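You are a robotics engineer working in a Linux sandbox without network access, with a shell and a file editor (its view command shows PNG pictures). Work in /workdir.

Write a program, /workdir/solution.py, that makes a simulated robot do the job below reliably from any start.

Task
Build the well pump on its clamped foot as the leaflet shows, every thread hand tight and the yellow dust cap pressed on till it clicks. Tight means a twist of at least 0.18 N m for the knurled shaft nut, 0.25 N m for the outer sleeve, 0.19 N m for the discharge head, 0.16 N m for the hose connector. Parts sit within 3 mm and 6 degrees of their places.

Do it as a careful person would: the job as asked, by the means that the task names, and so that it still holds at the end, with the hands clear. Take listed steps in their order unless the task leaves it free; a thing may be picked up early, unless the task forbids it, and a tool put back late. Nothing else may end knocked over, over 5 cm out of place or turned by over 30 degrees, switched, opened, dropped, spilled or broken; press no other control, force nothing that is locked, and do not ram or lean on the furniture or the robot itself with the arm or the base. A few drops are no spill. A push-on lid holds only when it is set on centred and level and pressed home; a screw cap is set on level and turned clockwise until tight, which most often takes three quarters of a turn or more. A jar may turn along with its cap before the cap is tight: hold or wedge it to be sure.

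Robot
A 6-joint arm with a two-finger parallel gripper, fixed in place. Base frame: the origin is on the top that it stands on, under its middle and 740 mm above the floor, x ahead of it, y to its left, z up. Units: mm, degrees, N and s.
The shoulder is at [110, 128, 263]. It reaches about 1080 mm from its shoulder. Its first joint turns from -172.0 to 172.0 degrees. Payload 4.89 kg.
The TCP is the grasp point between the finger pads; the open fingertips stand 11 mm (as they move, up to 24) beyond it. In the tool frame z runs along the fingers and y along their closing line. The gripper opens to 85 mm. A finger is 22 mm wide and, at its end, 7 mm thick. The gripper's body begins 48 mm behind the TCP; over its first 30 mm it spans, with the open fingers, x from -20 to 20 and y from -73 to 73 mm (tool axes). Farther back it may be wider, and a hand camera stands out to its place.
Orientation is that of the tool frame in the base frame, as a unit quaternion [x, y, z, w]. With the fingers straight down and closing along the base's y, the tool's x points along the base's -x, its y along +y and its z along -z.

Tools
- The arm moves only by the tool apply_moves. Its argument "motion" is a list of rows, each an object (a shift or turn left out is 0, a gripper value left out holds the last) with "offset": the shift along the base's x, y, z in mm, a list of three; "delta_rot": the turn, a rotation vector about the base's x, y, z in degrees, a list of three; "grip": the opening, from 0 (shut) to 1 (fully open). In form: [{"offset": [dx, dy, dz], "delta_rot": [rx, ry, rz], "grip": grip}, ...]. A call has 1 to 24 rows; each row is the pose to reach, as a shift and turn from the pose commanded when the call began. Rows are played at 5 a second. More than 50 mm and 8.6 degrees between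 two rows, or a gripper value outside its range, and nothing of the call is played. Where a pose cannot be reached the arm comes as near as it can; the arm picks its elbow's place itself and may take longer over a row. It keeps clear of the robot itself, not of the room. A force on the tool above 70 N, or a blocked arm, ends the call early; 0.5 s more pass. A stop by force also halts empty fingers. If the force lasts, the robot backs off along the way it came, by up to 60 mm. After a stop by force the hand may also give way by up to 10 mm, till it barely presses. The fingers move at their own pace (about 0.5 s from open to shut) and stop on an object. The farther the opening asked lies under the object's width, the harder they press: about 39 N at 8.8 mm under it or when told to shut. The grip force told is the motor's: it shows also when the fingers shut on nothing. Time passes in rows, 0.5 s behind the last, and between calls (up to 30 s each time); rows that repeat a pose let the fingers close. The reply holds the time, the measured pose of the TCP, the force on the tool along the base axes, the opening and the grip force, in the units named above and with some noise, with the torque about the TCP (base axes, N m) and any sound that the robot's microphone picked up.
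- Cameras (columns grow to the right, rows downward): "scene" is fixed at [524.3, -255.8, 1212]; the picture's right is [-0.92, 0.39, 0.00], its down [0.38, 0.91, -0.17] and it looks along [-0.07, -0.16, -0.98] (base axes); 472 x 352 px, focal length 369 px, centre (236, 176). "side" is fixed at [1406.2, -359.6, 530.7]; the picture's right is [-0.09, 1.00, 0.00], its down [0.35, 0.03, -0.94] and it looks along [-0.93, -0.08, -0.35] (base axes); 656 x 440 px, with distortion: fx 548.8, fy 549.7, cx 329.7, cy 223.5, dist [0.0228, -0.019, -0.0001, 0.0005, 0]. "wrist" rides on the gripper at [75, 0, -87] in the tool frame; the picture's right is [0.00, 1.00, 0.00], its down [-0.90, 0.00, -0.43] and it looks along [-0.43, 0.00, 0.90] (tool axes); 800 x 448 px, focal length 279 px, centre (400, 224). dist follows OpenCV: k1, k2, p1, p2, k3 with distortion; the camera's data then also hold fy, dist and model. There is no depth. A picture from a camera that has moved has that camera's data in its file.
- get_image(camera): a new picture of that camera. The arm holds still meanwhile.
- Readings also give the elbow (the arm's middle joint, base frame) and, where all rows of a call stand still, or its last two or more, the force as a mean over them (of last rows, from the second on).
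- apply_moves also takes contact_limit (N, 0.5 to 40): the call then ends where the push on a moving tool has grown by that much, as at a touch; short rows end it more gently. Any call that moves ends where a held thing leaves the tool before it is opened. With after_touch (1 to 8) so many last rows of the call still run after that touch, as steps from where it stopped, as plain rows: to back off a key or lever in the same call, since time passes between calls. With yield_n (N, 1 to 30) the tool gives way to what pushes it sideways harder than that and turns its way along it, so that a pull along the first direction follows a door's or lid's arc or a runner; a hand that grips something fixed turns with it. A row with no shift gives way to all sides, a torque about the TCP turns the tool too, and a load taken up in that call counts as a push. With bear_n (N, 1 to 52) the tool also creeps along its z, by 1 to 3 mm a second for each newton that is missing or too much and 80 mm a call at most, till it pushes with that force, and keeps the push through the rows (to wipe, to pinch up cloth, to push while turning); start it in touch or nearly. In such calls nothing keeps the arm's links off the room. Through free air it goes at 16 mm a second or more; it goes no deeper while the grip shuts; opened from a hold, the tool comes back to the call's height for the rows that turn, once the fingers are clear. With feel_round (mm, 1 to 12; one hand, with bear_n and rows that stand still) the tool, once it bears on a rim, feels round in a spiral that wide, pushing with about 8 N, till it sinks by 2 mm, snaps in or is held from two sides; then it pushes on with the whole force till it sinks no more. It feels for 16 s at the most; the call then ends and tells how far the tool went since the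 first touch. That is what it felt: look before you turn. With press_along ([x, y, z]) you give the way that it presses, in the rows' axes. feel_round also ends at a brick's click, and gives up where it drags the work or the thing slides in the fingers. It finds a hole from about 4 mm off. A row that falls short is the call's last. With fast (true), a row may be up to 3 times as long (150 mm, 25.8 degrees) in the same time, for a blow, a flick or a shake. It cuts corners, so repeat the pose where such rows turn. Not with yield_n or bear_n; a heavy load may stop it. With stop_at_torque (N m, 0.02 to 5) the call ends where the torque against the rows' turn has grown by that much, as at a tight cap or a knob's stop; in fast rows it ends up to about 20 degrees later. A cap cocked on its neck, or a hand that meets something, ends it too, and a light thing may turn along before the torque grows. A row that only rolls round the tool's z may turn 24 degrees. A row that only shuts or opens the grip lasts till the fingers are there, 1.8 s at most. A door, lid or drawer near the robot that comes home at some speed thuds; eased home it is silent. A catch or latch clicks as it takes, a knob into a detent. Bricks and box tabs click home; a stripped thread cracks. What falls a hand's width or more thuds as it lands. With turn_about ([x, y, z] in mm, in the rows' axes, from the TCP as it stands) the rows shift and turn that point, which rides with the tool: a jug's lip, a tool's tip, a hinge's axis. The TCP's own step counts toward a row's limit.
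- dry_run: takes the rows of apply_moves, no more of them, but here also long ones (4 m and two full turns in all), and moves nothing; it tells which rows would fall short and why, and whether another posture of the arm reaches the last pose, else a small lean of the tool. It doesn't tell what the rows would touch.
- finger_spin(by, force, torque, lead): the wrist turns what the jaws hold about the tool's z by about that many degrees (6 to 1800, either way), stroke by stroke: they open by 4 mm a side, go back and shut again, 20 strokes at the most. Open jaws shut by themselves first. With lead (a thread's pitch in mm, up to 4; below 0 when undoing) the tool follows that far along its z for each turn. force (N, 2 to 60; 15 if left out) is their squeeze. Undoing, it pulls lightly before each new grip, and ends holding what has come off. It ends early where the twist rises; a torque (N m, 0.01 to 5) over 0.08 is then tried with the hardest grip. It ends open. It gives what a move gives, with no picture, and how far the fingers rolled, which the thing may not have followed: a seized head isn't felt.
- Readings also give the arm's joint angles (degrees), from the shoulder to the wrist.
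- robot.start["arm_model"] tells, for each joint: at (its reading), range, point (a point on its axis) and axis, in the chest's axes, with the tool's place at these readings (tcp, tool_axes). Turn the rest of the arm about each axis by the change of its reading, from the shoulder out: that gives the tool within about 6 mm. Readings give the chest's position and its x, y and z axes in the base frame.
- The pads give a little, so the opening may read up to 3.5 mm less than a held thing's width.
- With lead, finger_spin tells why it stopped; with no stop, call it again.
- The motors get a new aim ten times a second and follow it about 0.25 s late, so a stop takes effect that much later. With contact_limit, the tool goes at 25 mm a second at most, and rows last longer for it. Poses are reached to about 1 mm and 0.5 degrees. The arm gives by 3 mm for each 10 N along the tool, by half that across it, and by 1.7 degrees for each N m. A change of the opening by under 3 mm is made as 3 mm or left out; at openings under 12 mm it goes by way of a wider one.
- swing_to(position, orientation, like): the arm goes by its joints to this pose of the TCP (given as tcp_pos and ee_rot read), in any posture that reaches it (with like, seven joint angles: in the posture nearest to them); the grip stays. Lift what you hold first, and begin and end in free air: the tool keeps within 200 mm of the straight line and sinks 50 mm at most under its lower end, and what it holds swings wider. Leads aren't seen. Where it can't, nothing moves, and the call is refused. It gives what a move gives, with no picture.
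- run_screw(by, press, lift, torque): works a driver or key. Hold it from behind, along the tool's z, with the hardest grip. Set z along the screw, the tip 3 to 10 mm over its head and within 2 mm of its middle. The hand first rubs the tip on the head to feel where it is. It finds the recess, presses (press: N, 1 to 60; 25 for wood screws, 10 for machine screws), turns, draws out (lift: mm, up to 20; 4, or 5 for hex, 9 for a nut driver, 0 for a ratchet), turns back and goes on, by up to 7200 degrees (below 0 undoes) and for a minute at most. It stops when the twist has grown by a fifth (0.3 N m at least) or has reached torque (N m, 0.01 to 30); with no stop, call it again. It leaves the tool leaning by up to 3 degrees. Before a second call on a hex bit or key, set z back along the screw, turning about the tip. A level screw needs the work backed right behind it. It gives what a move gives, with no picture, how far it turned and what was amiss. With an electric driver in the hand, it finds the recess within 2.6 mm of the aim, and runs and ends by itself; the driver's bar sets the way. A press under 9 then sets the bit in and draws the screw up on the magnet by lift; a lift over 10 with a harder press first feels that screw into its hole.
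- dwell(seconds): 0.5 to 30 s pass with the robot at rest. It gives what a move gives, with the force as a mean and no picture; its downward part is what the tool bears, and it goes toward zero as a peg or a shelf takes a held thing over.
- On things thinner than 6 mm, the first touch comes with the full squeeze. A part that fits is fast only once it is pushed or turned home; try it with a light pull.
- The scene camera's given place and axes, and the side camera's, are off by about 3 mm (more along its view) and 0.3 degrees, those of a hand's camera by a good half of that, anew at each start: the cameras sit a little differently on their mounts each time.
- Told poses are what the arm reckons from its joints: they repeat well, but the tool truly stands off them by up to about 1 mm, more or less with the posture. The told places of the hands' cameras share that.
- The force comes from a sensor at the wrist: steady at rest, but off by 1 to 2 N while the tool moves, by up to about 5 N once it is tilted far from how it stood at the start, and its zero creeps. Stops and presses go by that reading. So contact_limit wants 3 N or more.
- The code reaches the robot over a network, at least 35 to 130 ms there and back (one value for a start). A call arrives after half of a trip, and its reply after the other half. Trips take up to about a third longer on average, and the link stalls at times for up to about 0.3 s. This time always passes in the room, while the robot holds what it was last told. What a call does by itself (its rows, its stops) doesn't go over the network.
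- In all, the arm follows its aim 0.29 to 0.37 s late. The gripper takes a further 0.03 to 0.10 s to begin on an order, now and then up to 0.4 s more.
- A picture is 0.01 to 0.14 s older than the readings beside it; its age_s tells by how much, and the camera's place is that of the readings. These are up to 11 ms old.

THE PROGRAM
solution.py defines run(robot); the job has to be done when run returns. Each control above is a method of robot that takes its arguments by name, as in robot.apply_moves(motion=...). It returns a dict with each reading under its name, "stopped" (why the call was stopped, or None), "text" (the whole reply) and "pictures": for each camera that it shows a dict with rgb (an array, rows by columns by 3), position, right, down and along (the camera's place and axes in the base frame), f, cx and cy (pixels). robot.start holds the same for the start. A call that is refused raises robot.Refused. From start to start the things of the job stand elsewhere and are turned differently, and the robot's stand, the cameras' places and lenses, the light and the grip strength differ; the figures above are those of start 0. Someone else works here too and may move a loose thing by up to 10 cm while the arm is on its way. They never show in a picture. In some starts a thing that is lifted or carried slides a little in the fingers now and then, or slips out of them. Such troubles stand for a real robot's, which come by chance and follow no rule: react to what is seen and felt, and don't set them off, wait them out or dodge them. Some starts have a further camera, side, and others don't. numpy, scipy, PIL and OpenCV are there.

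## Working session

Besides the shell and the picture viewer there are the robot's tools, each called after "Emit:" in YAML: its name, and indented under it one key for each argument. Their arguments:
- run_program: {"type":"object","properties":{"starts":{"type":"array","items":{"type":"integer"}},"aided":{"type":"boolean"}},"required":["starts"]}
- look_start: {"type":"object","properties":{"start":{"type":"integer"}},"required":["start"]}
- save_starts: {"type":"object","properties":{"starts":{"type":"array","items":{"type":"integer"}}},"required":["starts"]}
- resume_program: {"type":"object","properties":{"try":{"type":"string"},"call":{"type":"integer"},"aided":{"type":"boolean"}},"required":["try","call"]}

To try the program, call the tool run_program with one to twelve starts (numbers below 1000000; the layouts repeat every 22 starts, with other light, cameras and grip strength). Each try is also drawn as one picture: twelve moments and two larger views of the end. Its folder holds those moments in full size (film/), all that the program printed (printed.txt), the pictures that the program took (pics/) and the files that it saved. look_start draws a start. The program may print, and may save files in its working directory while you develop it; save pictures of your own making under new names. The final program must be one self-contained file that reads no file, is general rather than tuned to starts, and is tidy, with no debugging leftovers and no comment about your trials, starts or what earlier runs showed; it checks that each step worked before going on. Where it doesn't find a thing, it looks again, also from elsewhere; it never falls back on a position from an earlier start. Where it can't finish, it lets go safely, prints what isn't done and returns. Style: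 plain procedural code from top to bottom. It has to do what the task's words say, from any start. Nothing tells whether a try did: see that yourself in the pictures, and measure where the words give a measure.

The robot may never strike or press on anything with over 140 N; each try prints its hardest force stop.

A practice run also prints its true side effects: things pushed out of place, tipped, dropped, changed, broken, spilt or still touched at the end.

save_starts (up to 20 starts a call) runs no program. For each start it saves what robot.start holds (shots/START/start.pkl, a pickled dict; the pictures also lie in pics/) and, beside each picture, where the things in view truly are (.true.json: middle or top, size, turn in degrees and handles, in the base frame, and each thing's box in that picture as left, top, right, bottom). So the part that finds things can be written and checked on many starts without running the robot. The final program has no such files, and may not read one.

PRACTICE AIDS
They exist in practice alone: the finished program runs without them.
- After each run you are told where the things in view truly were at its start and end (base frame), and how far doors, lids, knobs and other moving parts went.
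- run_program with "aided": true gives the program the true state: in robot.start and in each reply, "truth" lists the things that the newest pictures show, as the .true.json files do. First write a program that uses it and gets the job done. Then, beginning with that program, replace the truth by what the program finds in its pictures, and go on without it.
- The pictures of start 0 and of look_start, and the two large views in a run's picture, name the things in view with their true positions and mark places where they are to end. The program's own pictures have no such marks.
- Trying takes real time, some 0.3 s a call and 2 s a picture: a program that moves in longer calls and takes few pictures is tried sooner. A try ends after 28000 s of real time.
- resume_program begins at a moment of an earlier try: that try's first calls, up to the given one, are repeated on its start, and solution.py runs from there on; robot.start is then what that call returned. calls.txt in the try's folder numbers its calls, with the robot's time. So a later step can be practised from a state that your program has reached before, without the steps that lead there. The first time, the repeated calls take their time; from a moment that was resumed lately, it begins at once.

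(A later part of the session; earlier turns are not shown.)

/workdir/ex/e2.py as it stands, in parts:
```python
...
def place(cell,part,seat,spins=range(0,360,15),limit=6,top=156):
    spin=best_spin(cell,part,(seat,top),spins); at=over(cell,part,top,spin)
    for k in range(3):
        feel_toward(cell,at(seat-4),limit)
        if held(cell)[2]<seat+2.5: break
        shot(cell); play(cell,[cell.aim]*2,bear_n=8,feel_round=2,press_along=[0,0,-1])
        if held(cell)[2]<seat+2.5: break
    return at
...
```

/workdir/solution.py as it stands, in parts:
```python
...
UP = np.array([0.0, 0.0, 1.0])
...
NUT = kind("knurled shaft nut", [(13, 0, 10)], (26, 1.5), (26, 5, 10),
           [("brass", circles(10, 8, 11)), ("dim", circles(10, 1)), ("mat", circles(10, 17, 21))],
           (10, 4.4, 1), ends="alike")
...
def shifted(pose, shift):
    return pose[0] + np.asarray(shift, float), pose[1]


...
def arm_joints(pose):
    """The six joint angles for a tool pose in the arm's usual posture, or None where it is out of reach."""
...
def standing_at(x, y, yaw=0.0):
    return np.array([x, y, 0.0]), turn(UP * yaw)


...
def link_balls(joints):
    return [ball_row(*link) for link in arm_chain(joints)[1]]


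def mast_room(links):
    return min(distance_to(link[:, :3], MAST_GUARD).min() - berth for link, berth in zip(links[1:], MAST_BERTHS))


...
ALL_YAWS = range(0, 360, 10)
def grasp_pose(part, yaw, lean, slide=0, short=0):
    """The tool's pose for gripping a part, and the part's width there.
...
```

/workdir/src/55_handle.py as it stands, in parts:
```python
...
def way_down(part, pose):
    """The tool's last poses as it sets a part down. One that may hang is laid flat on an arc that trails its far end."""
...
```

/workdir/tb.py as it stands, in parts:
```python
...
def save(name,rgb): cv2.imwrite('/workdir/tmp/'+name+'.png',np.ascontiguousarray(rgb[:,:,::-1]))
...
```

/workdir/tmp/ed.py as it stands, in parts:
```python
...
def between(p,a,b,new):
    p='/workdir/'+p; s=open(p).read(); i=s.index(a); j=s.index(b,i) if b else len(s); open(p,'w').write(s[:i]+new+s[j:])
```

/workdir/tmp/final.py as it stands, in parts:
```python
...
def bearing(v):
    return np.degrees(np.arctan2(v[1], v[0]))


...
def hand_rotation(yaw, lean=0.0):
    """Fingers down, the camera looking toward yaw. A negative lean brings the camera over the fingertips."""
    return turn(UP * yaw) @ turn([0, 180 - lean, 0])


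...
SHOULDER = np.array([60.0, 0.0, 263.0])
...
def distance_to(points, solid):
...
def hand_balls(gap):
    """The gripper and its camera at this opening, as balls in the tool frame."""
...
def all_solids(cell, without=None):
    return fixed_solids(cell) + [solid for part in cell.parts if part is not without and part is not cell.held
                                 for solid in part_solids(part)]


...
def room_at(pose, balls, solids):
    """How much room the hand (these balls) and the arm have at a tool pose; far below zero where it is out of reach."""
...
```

Emit:
run_program:
  starts: [199,200,201,202,203,204,205,206,207,208,209,210]

```text
start 199: the program ran to its end; ended at 1681 s after 715 calls; force stops 0; side effects: none; picture: runs/054_start199/film.png
truly, at the start (base frame, mm): strainer ring middle [633.0, -300.0, 11.0], turned -42.0 degrees; stage impeller middle [383.0, -359.0, 5.0], turned -46.0 degrees; diffuser bowl middle [269.0, -315.0, 10.0], turned 38.0 degrees; stage impeller middle [430.0, -481.0, 5.0], turned 144.0 degrees; diffuser bowl middle [401.0, -174.0, 10.0], turned -79.0 degrees; stage impeller middle [561.0, -414.0, 5.0], turned -65.0 degrees; diffuser bowl middle [685.0, -384.0, 10.0], turned 76.0 degrees; stage impeller middle [517.0, -517.0, 5.0], turned 129.0 degrees; diffuser bowl middle [463.0, -311.0, 10.0], turned 47.0 degrees; bearing spider middle [614.0, -520.0, 6.0], turned -30.0 degrees; shaft bush middle [421.0, -569.0, 9.0], turned 170.0 degrees; valve poppet middle [375.0, -23.0, 17.0], turned 122.0 degrees; knurled shaft nut middle [402.0, -420.0, 5.0], turned 122.0 degrees; outer sleeve middle [213.0, -182.0, 30.0], turned -51.0 degrees; discharge head middle [295.0, -76.0, 18.0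], turned -104.0 degrees; hose connector middle [183.0, -377.0, 16.0], turned 51.0 degrees
truly, at the end (base frame, mm): strainer ring middle [326.0, -255.0, 33.0], turned -77.0 degrees; stage impeller middle [325.0, -255.0, 62.0], turned -108.0 degrees; diffuser bowl middle [325.0, -254.0, 64.0], turned 157.0 degrees; stage impeller middle [325.0, -255.0, 79.0], turned 135.0 degrees; diffuser bowl middle [325.0, -255.0, 81.0], turned -110.0 degrees; stage impeller middle [325.0, -255.0, 96.0], turned -105.0 degrees; diffuser bowl middle [326.0, -255.0, 115.0], turned 40.0 degrees; stage impeller middle [326.0, -255.0, 113.0], turned 135.0 degrees; diffuser bowl middle [326.0, -255.0, 98.0], turned 31.0 degrees; bearing spider middle [326.0, -255.0, 128.0], turned -46.0 degrees; shaft bush middle [325.0, -255.0, 134.0], turned 22.0 degrees; valve poppet middle [325.0, -255.0, 190.0], turned 90.0 degrees; knurled shaft nut middle [325.0, -254.0, 147.0], turned 26.0 degrees; outer sleeve middle [325.0, -254.0, 106.0], turned 55.0 degrees; discharge head middle [325.0, -254.0, 176.0], turned -109.0 degrees; hose connector middle [325.0, -254.0, 208.0], turned 92.0 degrees
The pump is built.

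start 200: the program ran to its end; ended at 1536 s after 677 calls; force stops 0; side effects: none; picture: runs/054_start200/film.png
truly, at the start (base frame, mm): strainer ring middle [277.0, -485.0, 11.0], turned -128.0 degrees; stage impeller middle [416.0, -207.0, 5.0], turned 173.0 degrees; diffuser bowl middle [229.0, -54.0, 10.0], turned 26.0 degrees; stage impeller middle [579.0, -583.0, 5.0], turned 39.0 degrees; diffuser bowl middle [563.0, -477.0, 10.0], turned 130.0 degrees; stage impeller middle [385.0, -576.0, 5.0], turned 6.0 degrees; diffuser bowl middle [485.0, -388.0, 10.0], turned -174.0 degrees; stage impeller middle [575.0, -334.0, 5.0], turned 172.0 degrees; diffuser bowl middle [389.0, -374.0, 10.0], turned -132.0 degrees; bearing spider middle [663.0, -616.0, 6.0], turned 163.0 degrees; shaft bush middle [669.0, -407.0, 9.0], turned -121.0 degrees; valve poppet middle [270.0, -151.0, 17.0], turned -130.0 degrees; knurled shaft nut middle [356.0, -262.0, 5.0], turned 59.0 degrees; outer sleeve middle [231.0, -409.0, 30.0], turned -174.0 degrees; discharge head middle [100.0, -259.0, 18.0], turned -68.0 degrees; hose connector middle [397.0, -132.0, 16.0], turned 135.0 degrees
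truly, at the end (base frame, mm): strainer ring middle [290.0, -291.0, 33.0], turned -98.0 degrees; stage impeller middle [290.0, -290.0, 62.0], turned 134.0 degrees; diffuser bowl middle [290.0, -290.0, 98.0], turned -4.0 degrees; stage impeller middle [290.0, -290.0, 113.0], turned 15.0 degrees; diffuser bowl middle [290.0, -290.0, 115.0], turned 115.0 degrees; stage impeller middle [290.0, -290.0, 96.0], turned -40.0 degrees; diffuser bowl middle [290.0, -290.0, 81.0], turned 172.0 degrees; stage impeller middle [290.0, -290.0, 79.0], turned 134.0 degrees; diffuser bowl middle [290.0, -290.0, 64.0], turned -147.0 degrees; bearing spider middle [290.0, -290.0, 128.0], turned -164.0 degrees; shaft bush middle [290.0, -290.0, 134.0], turned -151.0 degrees; valve poppet middle [290.0, -290.0, 190.0], turned -136.0 degrees; knurled shaft nut middle [290.0, -290.0, 147.0], turned -112.0 degrees; outer sleeve middle [290.0, -290.0, 106.0], turned -42.0 degrees; discharge head middle [290.0, -290.0, 176.0], turned -65.0 degrees; hose connector middle [290.0, -290.0, 208.0], turned -23.0 degrees
The pump is built.

start 201: the program ran to its end; ended at 1545 s after 640 calls; force stops 0; side effects: none; picture: runs/054_start201/film.png
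truly, at the start (base frame, mm): strainer ring middle [556.0, -651.0, 11.0], turned 57.0 degrees; stage impeller middle [479.0, -524.0, 5.0], turned 86.0 degrees; diffuser bowl middle [534.0, -447.0, 10.0], turned -149.0 degrees; stage impeller middle [658.0, -642.0, 5.0], turned 24.0 degrees; diffuser bowl middle [279.0, -564.0, 10.0], turned 179.0 degrees; stage impeller middle [393.0, -484.0, 5.0], turned 24.0 degrees; diffuser bowl middle [632.0, -518.0, 10.0], turned -176.0 degrees; stage impeller middle [495.0, -774.0, 5.0], turned -70.0 degrees; diffuser bowl middle [656.0, -800.0, 10.0], turned -162.0 degrees; bearing spider middle [440.0, -361.0, 6.0], turned -71.0 degrees; shaft bush middle [585.0, -569.0, 9.0], turned -117.0 degrees; valve poppet middle [127.0, -344.0, 17.0], turned -20.0 degrees; knurled shaft nut middle [352.0, -394.0, 5.0], turned 55.0 degrees; outer sleeve middle [304.0, -254.0, 30.0], turned 158.0 degrees; discharge head middle [187.0, -392.0, 18.0], turned -48.0 degrees; hose connector middle [216.0, -314.0, 16.0], turned -44.0 degrees
truly, at the end (base frame, mm): strainer ring middle [291.0, -431.0, 33.0], turned 58.0 degrees; stage impeller middle [290.0, -431.0, 79.0], turned 76.0 degrees; diffuser bowl middle [290.0, -432.0, 81.0], turned -164.0 degrees; stage impeller middle [290.0, -431.0, 113.0], turned 74.0 degrees; diffuser bowl middle [290.0, -432.0, 64.0], turned 176.0 degrees; stage impeller middle [290.0, -432.0, 62.0], turned 13.0 degrees; diffuser bowl middle [290.0, -431.0, 98.0], turned -163.0 degrees; stage impeller middle [290.0, -432.0, 96.0], turned -166.0 degrees; diffuser bowl middle [289.0, -431.0, 115.0], turned -57.0 degrees; bearing spider middle [290.0, -431.0, 128.0], turned -87.0 degrees; shaft bush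 middle [290.0, -432.0, 134.0], turned -132.0 degrees; valve poppet middle [290.0, -432.0, 190.0], turned -5.0 degrees; knurled shaft nut middle [290.0, -431.0, 147.0], turned 154.0 degrees; outer sleeve middle [290.0, -431.0, 106.0], turned 101.0 degrees; discharge head middle [290.0, -431.0, 176.0], turned -57.0 degrees; hose connector middle [290.0, -431.0, 208.0], turned 17.0 degrees
The pump is built.

start 202: the program ran to its end; ended at 1346 s after 545 calls; force stops 0; side effects: none; picture: runs/054_start202/film.png
truly, at the start (base frame, mm): strainer ring middle [476.0, -574.0, 11.0], turned 93.0 degrees; stage impeller middle [488.0, -337.0, 5.0], turned -158.0 degrees; diffuser bowl middle [508.0, -757.0, 10.0], turned 52.0 degrees; stage impeller middle [396.0, -462.0, 5.0], turned 105.0 degrees; diffuser bowl middle [204.0, -524.0, 10.0], turned 101.0 degrees; stage impeller middle [407.0, -901.0, 5.0], turned 47.0 degrees; diffuser bowl middle [313.0, -727.0, 10.0], turned -94.0 degrees; stage impeller middle [331.0, -848.0, 5.0], turned -157.0 degrees; diffuser bowl middle [302.0, -547.0, 10.0], turned -43.0 degrees; bearing spider middle [170.0, -737.0, 6.0], turned -71.0 degrees; shaft bush middle [157.0, -836.0, 9.0], turned -58.0 degrees; valve poppet middle [368.0, -290.0, 16.0], turned 140.0 degrees; knurled shaft nut middle [414.0, -383.0, 5.0], turned -66.0 degrees; outer sleeve middle [192.0, -270.0, 29.0], turned -1.0 degrees; discharge head middle [111.0, -366.0, 17.0], turned -55.0 degrees; hose connector middle [357.0, -152.0, 16.0], turned -170.0 degrees
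truly, at the end (base frame, mm): strainer ring middle [300.0, -410.0, 33.0], turned 78.0 degrees; stage impeller middle [300.0, -410.0, 79.0], turned 150.0 degrees; diffuser bowl middle [301.0, -410.0, 115.0], turned 113.0 degrees; stage impeller middle [300.0, -410.0, 62.0], turned 91.0 degrees; diffuser bowl middle [300.0, -410.0, 81.0], turned 117.0 degrees; stage impeller middle [300.0, -410.0, 113.0], turned 149.0 degrees; diffuser bowl middle [300.0, -410.0, 98.0], turned -97.0 degrees; stage impeller middle [300.0, -410.0, 96.0], turned -90.0 degrees; diffuser bowl middle [300.0, -410.0, 64.0], turned -42.0 degrees; bearing spider middle [300.0, -410.0, 128.0], turned -56.0 degrees; shaft bush middle [300.0, -410.0, 133.0], turned -103.0 degrees; valve poppet middle [300.0, -409.0, 190.0], turned 125.0 degrees; knurled shaft nut middle [300.0, -410.0, 147.0], turned -110.0 degrees; outer sleeve middle [300.0, -410.0, 106.0], turned 118.0 degrees; discharge head middle [300.0, -410.0, 176.0], turned -18.0 degrees; hose connector middle [300.0, -410.0, 208.0], turned -55.0 degrees
The pump is built.

start 203: the program ran to its end; ended at 1297 s after 519 calls; force stops 0; side effects: none; picture: runs/054_start203/film.png
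truly, at the start (base frame, mm): strainer ring middle [439.0, -273.0, 11.0], turned -93.0 degrees; stage impeller middle [549.0, -198.0, 5.0], turned 34.0 degrees; diffuser bowl middle [636.0, -135.0, 10.0], turned -58.0 degrees; stage impeller middle [928.0, -89.0, 5.0], turned 168.0 degrees; diffuser bowl middle [759.0, -304.0, 10.0], turned -164.0 degrees; stage impeller middle [629.0, -294.0, 5.0], turned -171.0 degrees; diffuser bowl middle [617.0, 24.0, 10.0], turned 119.0 degrees; stage impeller middle [879.0, 11.0, 5.0], turned -19.0 degrees; diffuser bowl middle [756.0, 26.0, 10.0], turned -19.0 degrees; bearing spider middle [793.0, -150.0, 6.0], turned 108.0 degrees; shaft bush middle [750.0, -229.0, 9.0], turned 52.0 degrees; valve poppet middle [347.0, -110.0, 17.0], turned -1.0 degrees; knurled shaft nut middle [459.0, 32.0, 5.0], turned -71.0 degrees; outer sleeve middle [315.0, -240.0, 30.0], turned 75.0 degrees; discharge head middle [182.0, -248.0, 18.0], turned 162.0 degrees; hose connector middle [582.0, -51.0, 16.0], turned -4.0 degrees
truly, at the end (base frame, mm): strainer ring middle [460.0, -150.0, 33.0], turned -77.0 degrees; stage impeller middle [460.0, -150.0, 62.0], turned 1.0 degrees; diffuser bowl middle [460.0, -151.0, 64.0], turned -73.0 degrees; stage impeller middle [460.0, -150.0, 113.0], turned 180.0 degrees; diffuser bowl middle [461.0, -150.0, 98.0], turned 180.0 degrees; stage impeller middle [460.0, -150.0, 79.0], turned -179.0 degrees; diffuser bowl middle [461.0, -151.0, 81.0], turned 58.0 degrees; stage impeller middle [460.0, -150.0, 96.0], turned 1.0 degrees; diffuser bowl middle [460.0, -150.0, 115.0], turned -50.0 degrees; bearing spider middle [460.0, -150.0, 128.0], turned 90.0 degrees; shaft bush middle [460.0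, -150.0, 134.0], turned 33.0 degrees; valve poppet middle [460.0, -150.0, 190.0], turned 15.0 degrees; knurled shaft nut middle [460.0, -150.0, 147.0], turned -107.0 degrees; outer sleeve middle [460.0, -150.0, 106.0], turned 88.0 degrees; discharge head middle [460.0, -150.0, 176.0], turned -156.0 degrees; hose connector middle [460.0, -150.0, 208.0], turned 51.0 degrees
The pump is built.

start 204: the program ran to its end; ended at 1402 s after 629 calls; force stops 0; side effects: none; picture: runs/054_start204/film.png
truly, at the start (base frame, mm): strainer ring middle [559.0, -211.0, 11.0], turned 44.0 degrees; stage impeller middle [571.0, -28.0, 5.0], turned -128.0 degrees; diffuser bowl middle [705.0, 43.0, 10.0], turned 92.0 degrees; stage impeller middle [855.0, 42.0, 5.0], turned -126.0 degrees; diffuser bowl middle [794.0, -240.0, 10.0], turned 107.0 degrees; stage impeller middle [918.0, -49.0, 5.0], turned 143.0 degrees; diffuser bowl middle [653.0, -189.0, 10.0], turned 170.0 degrees; stage impeller middle [780.0, -16.0, 5.0], turned -123.0 degrees; diffuser bowl middle [761.0, -98.0, 10.0], turned -160.0 degrees; bearing spider middle [897.0, -127.0, 6.0], turned 112.0 degrees; shaft bush middle [693.0, -43.0, 9.0], turned -7.0 degrees; valve poppet middle [383.0, -339.0, 17.0], turned 74.0 degrees; knurled shaft nut middle [361.0, -171.0, 5.0], turned 102.0 degrees; outer sleeve middle [459.0, -41.0, 30.0], turned 176.0 degrees; discharge head middle [293.0, -53.0, 18.0], turned 91.0 degrees; hose connector middle [474.0, -240.0, 16.0], turned 139.0 degrees
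truly, at the end (base frame, mm): strainer ring middle [460.0, -150.0, 33.0], turned 43.0 degrees; stage impeller middle [460.0, -150.0, 62.0], turned -121.0 degrees; diffuser bowl middle [460.0, -151.0, 98.0], turned 58.0 degrees; stage impeller middle [460.0, -150.0, 96.0], turned -177.0 degrees; diffuser bowl middle [460.0, -150.0, 115.0], turned 88.0 degrees; stage impeller middle [460.0, -150.0, 113.0], turned -178.0 degrees; diffuser bowl middle [460.0, -151.0, 64.0], turned 152.0 degrees; stage impeller middle [460.0, -150.0, 79.0], turned 178.0 degrees; diffuser bowl middle [460.0, -151.0, 81.0], turned -179.0 degrees; bearing spider middle [460.0, -151.0, 128.0], turned 136.0 degrees; shaft bush middle [460.0, -150.0, 134.0], turned -32.0 degrees; valve poppet middle [460.0, -150.0, 190.0], turned 73.0 degrees; knurled shaft nut middle [460.0, -150.0, 147.0], turned 23.0 degrees; outer sleeve middle [460.0, -150.0, 106.0], turned 130.0 degrees; discharge head middle [460.0, -150.0, 176.0], turned 101.0 degrees; hose connector middle [460.0, -150.0, 208.0], turned 49.0 degrees
The pump is built.

start 205: the program ran to its end; ended at 1478 s after 696 calls; force stops 0; side effects: none; picture: runs/054_start205/film.png
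truly, at the start (base frame, mm): strainer ring middle [390.0, -608.0, 11.0], turned 87.0 degrees; stage impeller middle [381.0, -478.0, 5.0], turned 2.0 degrees; diffuser bowl middle [490.0, -356.0, 10.0], turned -11.0 degrees; stage impeller middle [502.0, -578.0, 5.0], turned 74.0 degrees; diffuser bowl middle [266.0, -502.0, 10.0], turned -140.0 degrees; stage impeller middle [252.0, -898.0, 5.0], turned 177.0 degrees; diffuser bowl middle [175.0, -472.0, 10.0], turned 60.0 degrees; stage impeller middle [227.0, -790.0, 5.0], turned 36.0 degrees; diffuser bowl middle [375.0, -719.0, 10.0], turned 92.0 degrees; bearing spider middle [216.0, -589.0, 6.0], turned -173.0 degrees; shaft bush middle [261.0, -668.0, 9.0], turned -122.0 degrees; valve poppet middle [417.0, -349.0, 16.0], turned 24.0 degrees; knurled shaft nut middle [319.0, -292.0, 5.0], turned 129.0 degrees; outer sleeve middle [187.0, -317.0, 29.0], turned -151.0 degrees; discharge head middle [176.0, -138.0, 17.0], turned 73.0 degrees; hose connector middle [423.0, -56.0, 16.0], turned 160.0 degrees
truly, at the end (base frame, mm): strainer ring middle [299.0, -410.0, 33.0], turned 87.0 degrees; stage impeller middle [299.0, -410.0, 62.0], turned -29.0 degrees; diffuser bowl middle [299.0, -410.0, 98.0], turned -41.0 degrees; stage impeller middle [299.0, -410.0, 79.0], turned 31.0 degrees; diffuser bowl middle [299.0, -410.0, 64.0], turned -126.0 degrees; stage impeller middle [299.0, -410.0, 113.0], turned 91.0 degrees; diffuser bowl middle [299.0, -410.0, 81.0], turned 74.0 degrees; stage impeller middle [299.0, -410.0, 96.0], turned 90.0 degrees; diffuser bowl middle [299.0, -410.0, 115.0], turned 91.0 degrees; bearing spider middle [299.0, -410.0, 128.0], turned -159.0 degrees; shaft bush middle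 [299.0, -409.0, 134.0], turned -124.0 degrees; valve poppet middle [299.0, -409.0, 190.0], turned 9.0 degrees; knurled shaft nut middle [299.0, -409.0, 147.0], turned 94.0 degrees; outer sleeve middle [299.0, -409.0, 106.0], turned 169.0 degrees; discharge head middle [299.0, -409.0, 176.0], turned 5.0 degrees; hose connector middle [299.0, -409.0, 208.0], turned -53.0 degrees
The pump is built.

start 206: the program ran to its end; ended at 1281 s after 544 calls; force stops 0; side effects: none; picture: runs/054_start206/film.png
truly, at the start (base frame, mm): strainer ring middle [413.0, -353.0, 11.0], turned -44.0 degrees; stage impeller middle [338.0, -105.0, 5.0], turned -32.0 degrees; diffuser bowl middle [511.0, -216.0, 10.0], turned -21.0 degrees; stage impeller middle [647.0, -558.0, 5.0], turned 103.0 degrees; diffuser bowl middle [755.0, -577.0, 10.0], turned 87.0 degrees; stage impeller middle [532.0, -118.0, 5.0], turned 72.0 degrees; diffuser bowl middle [675.0, -382.0, 10.0], turned 12.0 degrees; stage impeller middle [735.0, -305.0, 5.0], turned 165.0 degrees; diffuser bowl middle [783.0, -365.0, 10.0], turned -50.0 degrees; bearing spider middle [653.0, -227.0, 6.0], turned 167.0 degrees; shaft bush middle [540.0, -409.0, 9.0], turned -125.0 degrees; valve poppet middle [451.0, -74.0, 17.0], turned 125.0 degrees; knurled shaft nut middle [545.0, -38.0, 5.0], turned -112.0 degrees; outer sleeve middle [292.0, 183.0, 30.0], turned 71.0 degrees; discharge head middle [405.0, 10.0, 18.0], turned -143.0 degrees; hose connector middle [304.0, -230.0, 16.0], turned -41.0 degrees
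truly, at the end (base frame, mm): strainer ring middle [432.0, -149.0, 33.0], turned -29.0 degrees; stage impeller middle [431.0, -149.0, 62.0], turned 17.0 degrees; diffuser bowl middle [432.0, -149.0, 64.0], turned -20.0 degrees; stage impeller middle [431.0, -149.0, 113.0], turned 134.0 degrees; diffuser bowl middle [432.0, -149.0, 115.0], turned -3.0 degrees; stage impeller middle [432.0, -149.0, 79.0], turned 14.0 degrees; diffuser bowl middle [432.0, -149.0, 81.0], turned 12.0 degrees; stage impeller middle [432.0, -149.0, 96.0], turned 135.0 degrees; diffuser bowl middle [432.0, -149.0, 98.0], turned -35.0 degrees; bearing spider middle [432.0, -149.0, 128.0], turned 153.0 degrees; shaft bush middle [432.0, -149.0, 134.0], turned -109.0 degrees; valve poppet middle [431.0, -149.0, 190.0], turned 141.0 degrees; knurled shaft nut middle [431.0, -148.0, 147.0], turned 176.0 degrees; outer sleeve middle [431.0, -148.0, 106.0], turned 165.0 degrees; discharge head middle [431.0, -148.0, 176.0], turned -154.0 degrees; hose connector middle [431.0, -148.0, 208.0], turned -9.0 degrees
The pump is built.

start 207: the program ran to its end; ended at 2019 s after 936 calls; force stops 0; side effects: none; picture: runs/054_start207/film.png
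truly, at the start (base frame, mm): strainer ring middle [393.0, 41.0, 11.0], turned -103.0 degrees; stage impeller middle [566.0, -330.0, 5.0], turned 85.0 degrees; diffuser bowl middle [695.0, -92.0, 10.0], turned -65.0 degrees; stage impeller middle [860.0, -17.0, 5.0], turned 100.0 degrees; diffuser bowl middle [719.0, -295.0, 10.0], turned -48.0 degrees; stage impeller middle [569.0, -114.0, 5.0], turned 111.0 degrees; diffuser bowl middle [546.0, 17.0, 10.0], turned 142.0 degrees; stage impeller middle [694.0, -211.0, 5.0], turned 132.0 degrees; diffuser bowl middle [581.0, -220.0, 10.0], turned -78.0 degrees; bearing spider middle [407.0, -285.0, 6.0], turned -90.0 degrees; shaft bush middle [799.0, -40.0, 9.0], turned -35.0 degrees; valve poppet middle [234.0, -183.0, 17.0], turned -35.0 degrees; knurled shaft nut middle [237.0, -258.0, 5.0], turned 78.0 degrees; outer sleeve middle [235.0, -24.0, 30.0], turned 44.0 degrees; discharge head middle [389.0, -72.0, 18.0], turned 18.0 degrees; hose connector middle [344.0, -232.0, 16.0], turned 76.0 degrees
truly, at the end (base frame, mm): strainer ring middle [460.0, -150.0, 33.0], turned -164.0 degrees; stage impeller middle [460.0, -150.0, 79.0], turned 1.0 degrees; diffuser bowl middle [461.0, -150.0, 98.0], turned -81.0 degrees; stage impeller middle [460.0, -150.0, 113.0], turned 58.0 degrees; diffuser bowl middle [461.0, -150.0, 115.0], turned -64.0 degrees; stage impeller middle [460.0, -150.0, 62.0], turned 60.0 degrees; diffuser bowl middle [460.0, -150.0, 81.0], turned 111.0 degrees; stage impeller middle [460.0, -150.0, 96.0], turned 119.0 degrees; diffuser bowl middle [460.0, -150.0, 64.0], turned -93.0 degrees; bearing spider middle [461.0, -150.0, 128.0], turned -78.0 degrees; shaft bush middle [460.0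, -150.0, 134.0], turned -69.0 degrees; valve poppet middle [461.0, -150.0, 190.0], turned -16.0 degrees; knurled shaft nut middle [460.0, -150.0, 147.0], turned 120.0 degrees; outer sleeve middle [460.0, -150.0, 106.0], turned 131.0 degrees; discharge head middle [460.0, -150.0, 176.0], turned 9.0 degrees; hose connector middle [460.0, -150.0, 208.0], turned 31.0 degrees
The pump is built.

start 208: the program ran to its end; ended at 1319 s after 562 calls; force stops 0; side effects: none; picture: runs/054_start208/film.png
truly, at the start (base frame, mm): strainer ring middle [300.0, -240.0, 11.0], turned 35.0 degrees; stage impeller middle [691.0, -217.0, 5.0], turned -23.0 degrees; diffuser bowl middle [398.0, -267.0, 10.0], turned -51.0 degrees; stage impeller middle [631.0, -449.0, 5.0], turned 8.0 degrees; diffuser bowl middle [578.0, -297.0, 10.0], turned 64.0 degrees; stage impeller middle [611.0, -45.0, 5.0], turned -116.0 degrees; diffuser bowl middle [752.0, -370.0, 10.0], turned -55.0 degrees; stage impeller middle [633.0, -552.0, 5.0], turned -12.0 degrees; diffuser bowl middle [857.0, -304.0, 10.0], turned -1.0 degrees; bearing spider middle [777.0, -470.0, 6.0], turned 37.0 degrees; shaft bush middle [564.0, -378.0, 9.0], turned -86.0 degrees; valve poppet middle [453.0, -11.0, 17.0], turned -177.0 degrees; knurled shaft nut middle [513.0, -209.0, 5.0], turned 51.0 degrees; outer sleeve middle [282.0, 134.0, 30.0], turned 179.0 degrees; discharge head middle [502.0, 69.0, 18.0], turned 77.0 degrees; hose connector middle [557.0, -175.0, 16.0], turned 150.0 degrees
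truly, at the end (base frame, mm): strainer ring middle [431.0, -149.0, 33.0], turned 5.0 degrees; stage impeller middle [432.0, -149.0, 79.0], turned -46.0 degrees; diffuser bowl middle [432.0, -149.0, 64.0], turned -36.0 degrees; stage impeller middle [432.0, -149.0, 96.0], turned 14.0 degrees; diffuser bowl middle [432.0, -149.0, 81.0], turned 63.0 degrees; stage impeller middle [431.0, -149.0, 62.0], turned -165.0 degrees; diffuser bowl middle [432.0, -149.0, 98.0], turned -56.0 degrees; stage impeller middle [431.0, -149.0, 113.0], turned 11.0 degrees; diffuser bowl middle [432.0, -149.0, 115.0], turned 43.0 degrees; bearing spider middle [432.0, -148.0, 128.0], turned 96.0 degrees; shaft bush middle [432.0, -149.0, 134.0], turned -72.0 degrees; valve poppet middle [431.0, -147.0, 190.0], turned -45.0 degrees; knurled shaft nut middle [431.0, -148.0, 147.0], turned -1.0 degrees; outer sleeve middle [431.0, -148.0, 106.0], turned 177.0 degrees; discharge head middle [431.0, -148.0, 176.0], turned 47.0 degrees; hose connector middle [431.0, -148.0, 208.0], turned -33.0 degrees
The pump is built.

start 209: the program ran to its end; ended at 1359 s after 539 calls; force stops 0; side effects: none; picture: runs/054_start209/film.png
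truly, at the start (base frame, mm): strainer ring middle [229.0, -752.0, 11.0], turned -74.0 degrees; stage impeller middle [418.0, -860.0, 5.0], turned -87.0 degrees; diffuser bowl middle [420.0, -936.0, 10.0], turned -63.0 degrees; stage impeller middle [198.0, -357.0, 5.0], turned 100.0 degrees; diffuser bowl middle [156.0, -616.0, 10.0], turned -157.0 degrees; stage impeller middle [382.0, -793.0, 5.0], turned -97.0 degrees; diffuser bowl middle [298.0, -589.0, 10.0], turned -16.0 degrees; stage impeller middle [382.0, -611.0, 5.0], turned 118.0 degrees; diffuser bowl middle [227.0, -903.0, 10.0], turned 40.0 degrees; bearing spider middle [387.0, -502.0, 6.0], turned 45.0 degrees; shaft bush middle [382.0, -731.0, 9.0], turned 58.0 degrees; valve poppet middle [393.0, -84.0, 16.0], turned -3.0 degrees; knurled shaft nut middle [266.0, -321.0, 5.0], turned -98.0 degrees; outer sleeve middle [363.0, -315.0, 29.0], turned -47.0 degrees; discharge head middle [203.0, -172.0, 17.0], turned 107.0 degrees; hose connector middle [424.0, -162.0, 16.0], turned 135.0 degrees
truly, at the end (base frame, mm): strainer ring middle [300.0, -410.0, 33.0], turned -58.0 degrees; stage impeller middle [300.0, -410.0, 113.0], turned 151.0 degrees; diffuser bowl middle [300.0, -409.0, 115.0], turned 84.0 degrees; stage impeller middle [300.0, -410.0, 62.0], turned 150.0 degrees; diffuser bowl middle [300.0, -410.0, 81.0], turned -144.0 degrees; stage impeller middle [300.0, -410.0, 96.0], turned -30.0 degrees; diffuser bowl middle [300.0, -410.0, 64.0], turned -16.0 degrees; stage impeller middle [300.0, -410.0, 79.0], turned 89.0 degrees; diffuser bowl middle [300.0, -410.0, 98.0], turned -53.0 degrees; bearing spider middle [300.0, -410.0, 128.0], turned 38.0 degrees; shaft bush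 middle [300.0, -409.0, 134.0], turned 50.0 degrees; valve poppet middle [299.0, -410.0, 190.0], turned -32.0 degrees; knurled shaft nut middle [300.0, -410.0, 147.0], turned -74.0 degrees; outer sleeve middle [300.0, -410.0, 106.0], turned 42.0 degrees; discharge head middle [300.0, -410.0, 176.0], turned 48.0 degrees; hose connector middle [300.0, -410.0, 207.0], turned -15.0 degrees
The pump is built.

start 210: the program ran to its end; ended at 3767 s after 2066 calls; force stops 0; side effects: none; picture: runs/054_start210/film.png
truly, at the start (base frame, mm): strainer ring middle [120.0, -292.0, 11.0], turned -65.0 degrees; stage impeller middle [30.0, -464.0, 5.0], turned 179.0 degrees; diffuser bowl middle [202.0, -463.0, 10.0], turned -75.0 degrees; stage impeller middle [212.0, -709.0, 5.0], turned -65.0 degrees; diffuser bowl middle [186.0, -784.0, 10.0], turned 177.0 degrees; stage impeller middle [-52.0, -684.0, 5.0], turned -71.0 degrees; diffuser bowl middle [174.0, -577.0, 10.0], turned -83.0 degrees; stage impeller middle [-2.0, -857.0, 5.0], turned -46.0 degrees; diffuser bowl middle [304.0, -694.0, 10.0], turned -83.0 degrees; bearing spider middle [18.0, -737.0, 6.0], turned 173.0 degrees; shaft bush middle [123.0, -710.0, 9.0], turned 97.0 degrees; valve poppet middle [291.0, -207.0, 17.0], turned 134.0 degrees; knurled shaft nut middle [136.0, -486.0, 5.0], turned 158.0 degrees; outer sleeve middle [-70.0, -364.0, 30.0], turned -168.0 degrees; discharge head middle [273.0, -335.0, 18.0], turned -154.0 degrees; hose connector middle [3.0, -541.0, 16.0], turned -167.0 degrees
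truly, at the end (base frame, mm): strainer ring middle [100.0, -411.0, 33.0], turned -97.0 degrees; stage impeller middle [100.0, -410.0, 62.0], turned 147.0 degrees; diffuser bowl middle [100.0, -410.0, 64.0], turned -136.0 degrees; stage impeller middle [100.0, -410.0, 96.0], turned -91.0 degrees; diffuser bowl middle [100.0, -410.0, 115.0], turned 160.0 degrees; stage impeller middle [100.0, -410.0, 79.0], turned -34.0 degrees; diffuser bowl middle [100.0, -411.0, 81.0], turned -159.0 degrees; stage impeller middle [100.0, -410.0, 113.0], turned -92.0 degrees; diffuser bowl middle [100.0, -411.0, 98.0], turned -101.0 degrees; bearing spider middle [100.0, -410.0, 128.0], turned 166.0 degrees; shaft bush middle [100.0, -410.0, 134.0], turned 95.0 degrees; valve poppet middle [291.0, -207.0, 17.0], turned 134.0 degrees; knurled shaft nut middle [48.0, -627.0, 5.0], turned 61.0 degrees; outer sleeve middle [264.0, -589.0, 30.0], turned 145.0 degrees; discharge head middle [273.0, -335.0, 18.0], turned -154.0 degrees; hose connector middle [250.0, -434.0, 16.0], turned -46.0 degrees
Stopped: the knurled shaft nut couldn't be fitted. Not fitted: knurled shaft nut, outer sleeve, discharge head, valve poppet, hose connector, dust cap
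```

View /workdir/runs/054_start210/film.png

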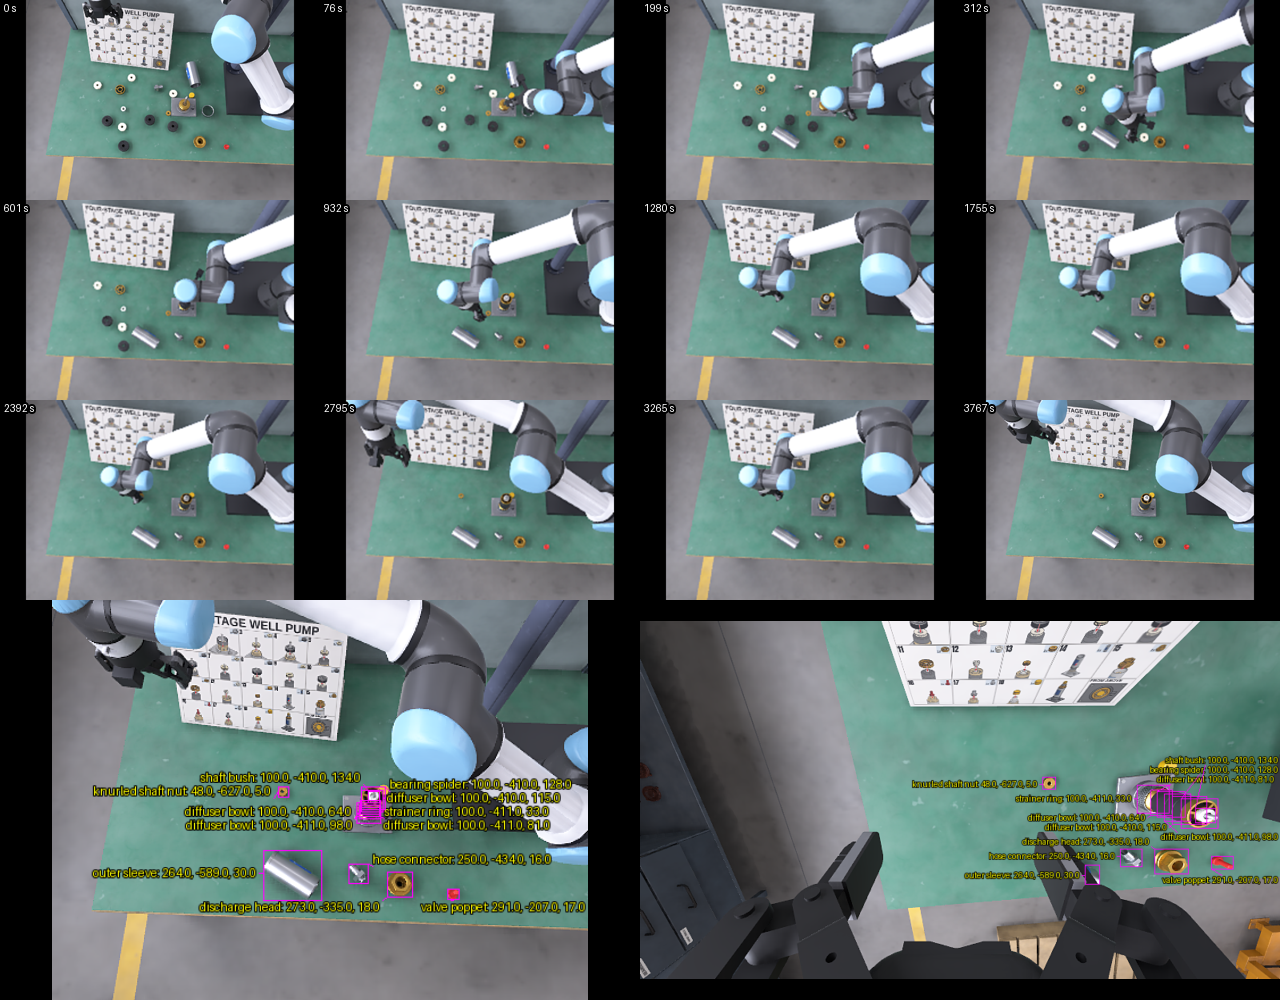

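```bash
cd /workdir && ls runs/054_start210 runs/054_start210/film | head -40; wc -l runs/054_start210/calls.txt; head -5 runs/054_start210/calls.txt | cut -c1-300; grep -n "finger_spin" runs/054_start210/calls.txt | head -20 | cut -c1-260
```

```text
runs/054_start210:
calls.txt
film
film.png
pics
printed.txt
solution.py

runs/054_start210/film:
00_0s.png
01_76s.png
02_199s.png
03_312s.png
04_601s.png
05_932s.png
06_1280s.png
07_1755s.png
08_2392s.png
09_2795s.png
10_3265s.png
11_3767s.png
2066 runs/054_start210/calls.txt
1 2.8 s apply_moves
2 4.9 s apply_moves
3 6.6 s apply_moves
4 7.7 s apply_moves
5 7.8 s get_image
```

```bash
cd /workdir && ls runs/054_start210/pics | wc -l; ls runs/054_start210/pics | tail -5; python3 - <<'E'
import re
L=open('runs/054_start210/calls.txt').read().split('\n')
print('\n'.join(l for l in L if l and 900<float(l.split()[1])<1400 ).replace(' s apply_moves','m').replace(' s get_image','IMG').replace('\n',' | '))
E
cat ex/plain.py; cat mk
```

```text
808
983_wrist.png
988_wrist.json
988_wrist.png
996_wrist.json
996_wrist.png
433 903.3m | 434 904.4m | 435 907.1m | 436 908.1m | 437 909.8m | 438 911.1m | 439 912.2m | 440 914.2m | 441 915.1m | 442 916.0m | 443 916.9m | 444 917.8m | 445 918.7m | 446 919.6m | 447 920.5m | 448 921.4m | 449 922.3m | 450 923.2m | 451 924.1m | 452 925.4m | 453 932.2m | 454 933.3m | 455 933.3IMG | 456 936.2m | 457 938.7m | 458 940.0m | 459 941.1m | 460 941.1IMG | 461 942.5m | 462 945.3m | 463 947.5m | 464 948.8m | 465 950.3m | 466 952.6m | 467 953.7m | 468 953.8IMG | 469 958.2m | 470 960.7m | 471 962.0m | 472 963.1m | 473 963.1IMG | 474 964.5m | 475 966.5m | 476 968.8m | 477 970.1m | 478 971.6m | 479 973.8m | 480 974.9m | 481 974.9IMG | 482 979.2m | 483 981.7m | 484 983.2m | 485 984.3m | 486 984.3IMG | 487 985.7m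 | 488 987.9m | 489 990.1m | 490 991.4m | 491 992.9m | 492 995.2m | 493 996.3m | 494 996.4IMG | 495 1001.0m | 496 1003.5m | 497 1005.2m | 498 1006.3m | 499 1006.4IMG | 500 1007.7m | 501 1009.9m | 502 1012.1m | 503 1013.4m | 504 1014.9m | 505 1017.1m | 506 1018.2m | 507 1018.2IMG | 508 1022.5m | 509 1025.1m | 510 1026.4m | 511 1027.5m | 512 1027.6IMG | 513 1028.9m | 514 1031.2m | 515 1033.4m | 516 1034.7m | 517 1036.2m | 518 1038.6m | 519 1039.7m | 520 1039.7IMG | 521 1044.6m | 522 1047.1m | 523 1048.4m | 524 1049.5m | 525 1049.5IMG | 526 1050.8m | 527 1052.9m | 528 1055.2m | 529 1056.5m | 530 1058.0m | 531 1060.1m | 532 1061.2m | 533 1061.3IMG | 534 1065.4m | 535 1067.9m | 536 1069.2m | 537 1070.3m | 538 1070.3IMG | 539 1071.7m | 540 1073.9m | 541 1076.1m | 542 1077.4m | 543 1078.9m | 544 1081.1m | 545 1082.2m | 546 1082.2IMG | 547 1086.9m | 548 1089.4m | 549 1090.7m | 550 1091.8m | 551 1091.9IMG | 552 1093.2m | 553 1095.5m | 554 1097.8m | 555 1099.1m | 556 1100.6m | 557 1102.1m | 558 1106.0m | 559 1107.1m | 560 1107.2IMG | 561 1112.1m | 562 1114.2m | 563 1115.3m | 564 1115.3IMG | 565 1118.1m | 566 1119.2m | 567 1119.3IMG | 568 1124.2m | 569 1126.3m | 570 1127.4m | 571 1127.4IMG | 572 1130.2m | 573 1131.3m | 574 1131.4IMG | 575 1133.5m | 576 1134.7m | 577 1134.7IMG | 578 1142.9m | 579 1144.0m | 580 1144.0IMG | 581 1148.7m | 582 1151.2m | 583 1152.5m | 584 1153.6m | 585 1153.6IMG | 586 1155.0m | 587 1157.2m | 588 1159.4m | 589 1160.7m | 590 1162.2m | 591 1164.5m | 592 1165.6m | 593 1165.7IMG | 594 1170.2m | 595 1172.7m | 596 1174.0m | 597 1175.1m | 598 1175.2IMG | 599 1176.5m | 600 1178.7m | 601 1180.9m | 602 1182.2m | 603 1183.7m | 604 1186.0m | 605 1187.0m | 606 1187.1IMG | 607 1191.7m | 608 1194.2m | 609 1195.5m | 610 1196.6m | 611 1196.6IMG | 612 1198.0m | 613 1200.2m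 | 614 1202.5m | 615 1203.8m | 616 1205.3m | 617 1207.6m | 618 1208.7m | 619 1208.8IMG | 620 1213.7m | 621 1216.2m | 622 1217.5m | 623 1218.6m | 624 1218.6IMG | 625 1220.0m | 626 1222.3m | 627 1224.5m | 628 1225.8m | 629 1227.3m | 630 1229.8m | 631 1230.9m | 632 1231.0IMG | 633 1235.9m | 634 1238.4m | 635 1239.7m | 636 1240.8m | 637 1240.8IMG | 638 1242.2m | 639 1244.5m | 640 1246.7m | 641 1248.0m | 642 1249.5m | 643 1251.9m | 644 1253.0m | 645 1253.1IMG | 646 1258.0m | 647 1260.5m | 648 1261.8m | 649 1262.9m | 650 1262.9IMG | 651 1264.3m | 652 1266.5m | 653 1268.7m | 654 1270.0m | 655 1271.5m | 656 1273.8m | 657 1275.0m | 658 1275.0IMG | 659 1279.8m | 660 1282.3m | 661 1283.6m | 662 1284.7m | 663 1284.7IMG | 664 1286.1m | 665 1288.3m | 666 1290.5m | 667 1291.8m | 668 1293.3m | 669 1295.5m | 670 1296.6m | 671 1296.7IMG | 672 1301.2m | 673 1303.7m | 674 1305.0m | 675 1306.1m | 676 1306.1IMG | 677 1307.5m | 678 1309.7m | 679 1311.9m | 680 1313.2m | 681 1314.7m | 682 1316.2m | 683 1320.0m | 684 1321.1m | 685 1321.2IMG | 686 1326.1m | 687 1328.2m | 688 1329.3m | 689 1329.3IMG | 690 1332.1m | 691 1333.2m | 692 1333.3IMG | 693 1338.2m | 694 1340.3m | 695 1341.4m | 696 1341.4IMG | 697 1344.2m | 698 1345.3m | 699 1345.4IMG | 700 1347.5m | 701 1348.6m | 702 1348.7IMG | 703 1356.7m | 704 1357.8m | 705 1357.9IMG | 706 1362.5m | 707 1365.0m | 708 1366.3m | 709 1367.4m | 710 1367.4IMG | 711 1368.8m | 712 1371.0m | 713 1373.2m | 714 1374.5m | 715 1376.0m | 716 1378.3m | 717 1379.4m | 718 1379.5IMG | 719 1384.3m | 720 1386.8m | 721 1388.1m | 722 1389.2m | 723 1389.3IMG | 724 1390.6m | 725 1392.8m | 726 1395.0m | 727 1396.3m | 728 1397.8m

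#!/bin/bash
cat src/*.py ex/dbg.py - > solution.py
```

```bash
cd /workdir && cat > tmp/nut210.py <<'E'
import sys; sys.path.insert(0,'/workdir/runs/054_start210')
from solution import *
for xy in [(48,-627),(136,-486),(100,-627),(150,-627),(48,-700)]:
    part=SimpleNamespace(kind=NUT,pose=standing_at(*xy),settled=True)
    for lean in (0,-10):
        best=[]
        for yaw in ALL_YAWS:
            pose,w=grasp_pose(part,yaw,lean)
            j=arm_joints(pose)
            if j is not None:
                ja=arm_joints(shifted(pose,UP*45))
                best.append((round(mast_room(link_balls(j)),1), round(mast_room(link_balls(ja)),1) if ja is not None else None))
        print(xy,lean,max(best))
E
python3 tmp/nut210.py; cat ex/dbg.py | head -40; ls ex
```

```text
(48, -627) 0 (np.float64(-4.7), np.float64(-7.3))
(48, -627) -10 (np.float64(16.6), np.float64(11.6))
(136, -486) 0 (np.float64(22.5), np.float64(27.8))
(136, -486) -10 (np.float64(43.3), np.float64(44.3))
(100, -627) 0 (np.float64(17.8), np.float64(13.7))
(100, -627) -10 (np.float64(39.0), np.float64(33.0))
(150, -627) 0 (np.float64(39.9), np.float64(34.2))
(150, -627) -10 (np.float64(61.2), np.float64(53.8))
(48, -700) 0 (np.float64(13.4), np.float64(5.3))
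(48, -700) -10 (np.float64(34.5), np.float64(25.9))
np.set_printoptions(precision=2,suppress=True,linewidth=200)
VERB=[0]
def log(*a): print(*[round(float(x),2) if isinstance(x,(float,np.floating)) else x for x in a])
def short(s): 
    import re
    return re.sub(r'stopped in row \d+: |; the commanded pose.*','',s or '').replace('the force on the tool changed by as much as was asked','TOUCH')
def brief(cell,tag=''):
    r=cell.reply
    ex=[l for l in r['text'].split('\n') if l.split(':')[0] not in ('t','tcp_pos','ee_rot','contact_force','ft_torque','finger_gap','finger_force','joint angles','elbow','chest position','chest axes',"joints allow a turn about the tool's z of") and not l.startswith('stopped in')]
    h=getattr(cell,'held',None)
    b='' if h is None or cell.foot is None else 'part %s'%(compose(cell.tool,h.in_hand)[0]-cell.foot[0]).round(1)
    print('  ',tag,'t',r['t'],b or r['tcp_pos'],'F',r['contact_force'],'g',r['finger_gap'],r['finger_force'],short(r['stopped']),[e for e in ex if not e.startswith(('mean f','stops so','strokes','stopped: '))] or '')
def log_move(cell,options):
    if VERB[0] or cell.reply['stopped'] or 'out of reach' in cell.reply['text'] or 'sound' in cell.reply['text'] or 'heard' in cell.reply['text']: brief(cell,str(options) if options else '')
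def versus(cell):
    T=cell.robot.start.get('truth',[])
    out=[]
    for p in cell.parts:
        C=[np.array(t['centre'][:2]) for t in T if t['name']==p.kind.name]
        d=min([np.linalg.norm(c-middle_of(p)[:2]) for c in C],default=-1)
        out.append('%s %.2f/%.0f'%(p.kind.name.split()[-1][:3],p.score,d))
    log(len(out),*out)
def tru(cell,name):
    for t in getattr(cell,'truth',[]):
        if t['name']==name and np.linalg.norm((t['centre']-cell.foot[0])[:2])<30: log('   truth',t['centre'],t['foot_top_z'],t['yaw'],t['tilt'])
def true_in_hand(cell,part,view,tag):
    import pickle
    T=[t for t in getattr(cell,'truth',[]) if t['name']==part.kind.name]
    pickle.dump(dict(tag=tag,name=part.kind.name,tool=cell.tool,told=view.told,camera=view.camera,pose=part.pose,in_hand=getattr(part,'in_hand',None),truth=T,t=cell.reply['t'],gap=cell.gap),open('inhand.pkl','ab'))
    if T:
        t=min(T,key=lambda t:np.linalg.norm(t['centre']-cell.tool[0]))
        log('   true',(t['centre']-cell.tool[0])@cell.tool[1],'tilt',t['tilt'],'yaw',t['yaw'],'off axis',(t['centre']-cell.foot[0])[:2] if np.linalg.norm((t['centre']-cell.foot[0])[:2])<20 else '')
def save_state(cell):
    import pickle
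    d={k:v for k,v in vars(cell).items() if k not in('robot','steps','reply','views')}
    d['left']=len(cell.steps)
    pickle.dump(d,open('state%02d.pkl'%(17-len(cell.steps)),'wb'))
    log('== DONE',17-len(cell.steps),'t',cell.reply['t'])
def load_state(robot,path):
    import pickle
base.py
dbg.py
drop.py
drop2.py
drop3.py
drop4.py
drop5.py
dry.py
e2.py
flip.py
look.py
plain.py
r174.py
res.py
room.py
run1.py
stack.py
vis.py
```

```bash
cd /workdir && cat > tmp/ends.py <<'E'
import sys, glob
from PIL import Image, ImageDraw
run=sys.argv[1]
ds=sorted(glob.glob(f'runs/{run}_start*'))
W=Image.new('RGB',(4*400,3*340))
for k,d in enumerate(ds):
    im=Image.open(d+'/film.png').convert('RGB')
    f=sorted(glob.glob(d+'/film/*.png'))[-1]
    im=Image.open(f).convert('RGB'); im.thumbnail((400,340))
    ImageDraw.Draw(im).text((4,4),d.split('start')[1],fill='yellow')
    W.paste(im,((k%4)*400,(k//4)*340))
W.save(f'tmp/ends_{run}.png'); print(Image.open(f).size)
E
python3 tmp/ends.py 054
```

```text
(640, 400)
```

```bash
cd /workdir && cp -r src tmp/src_054 && cat > tmp/e055.py <<'E'
import sys; sys.path.insert(0,'/workdir/tmp')
from ed import *
between('src/55_handle.py','def free_places(cell, part):','def way_down(part, pose):','''def suits_straight_hand(place, solids):
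    """Whether the hand has room to come straight down on a place."""
    balls = hand_balls(60)
    return any(all(room_at((place + UP * height, hand_rotation(yaw)), balls, solids) > 10 for height in (25, 90, 170))
               for yaw in range(0, 360, 45))


def free_places(cell, part):
    """Bare places on the mat within easy reach, the roomiest first; those that a part had to be moved from come last."""
    (places, on_mat), solids = cell.mat, all_solids(cell, part)
    room = np.min([distance_to(places + UP * z, solid) for solid in solids for z in (10, 120)], axis=0)
    merit = np.minimum(room, 170) + 400 * on_mat - np.abs(np.linalg.norm((places - SHOULDER)[:, :2], axis=1) - 540) / 6
    merit -= np.linalg.norm(places - cell.foot[0], axis=1) / 8 + 3 * np.maximum(0, np.abs(bearing((places - SHOULDER).T)) - 70)
    for cramped in cell.cramped:
        merit -= 100 * (np.linalg.norm((places - cramped)[:, :2], axis=1) < 50)
    best = places[np.argsort(-merit)][:36]
    return sorted(best, key=lambda place: not suits_straight_hand(place, solids))[:12]


''')
E
sed -n 1,40p tmp/ed.py; grep -n "def move_aside" -A6 src/55_handle.py; grep -n "missed=" src/*.py
```

```text
def sub(p,a,b):
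    p='/workdir/'+p; s=open(p).read(); assert s.count(a)==1,(p,a,s.count(a)); open(p,'w').write(s.replace(a,b))
def between(p,a,b,new):
    p='/workdir/'+p; s=open(p).read(); i=s.index(a); j=s.index(b,i) if b else len(s); open(p,'w').write(s[:i]+new+s[j:])
164:def move_aside(cell, part):
165-    """Take a part with any grasp that has room and set it down on a bare place."""
166-    return pick_up(cell, part, approach(cell, moving_grasps(cell, part, (3, -1, -6)))) and put_back(cell)
167-
168-
169-def stand_up(cell, part):
170-    """Turn a lying or fallen part toward upright, or first lay it where the hand can get at its upper end."""
src/44_survey.py:168:    cell = SimpleNamespace(robot=robot, held=None, foot=None, parts=[], steps=list(STEPS), dropped=set(), missed=[], scenery=[],
```

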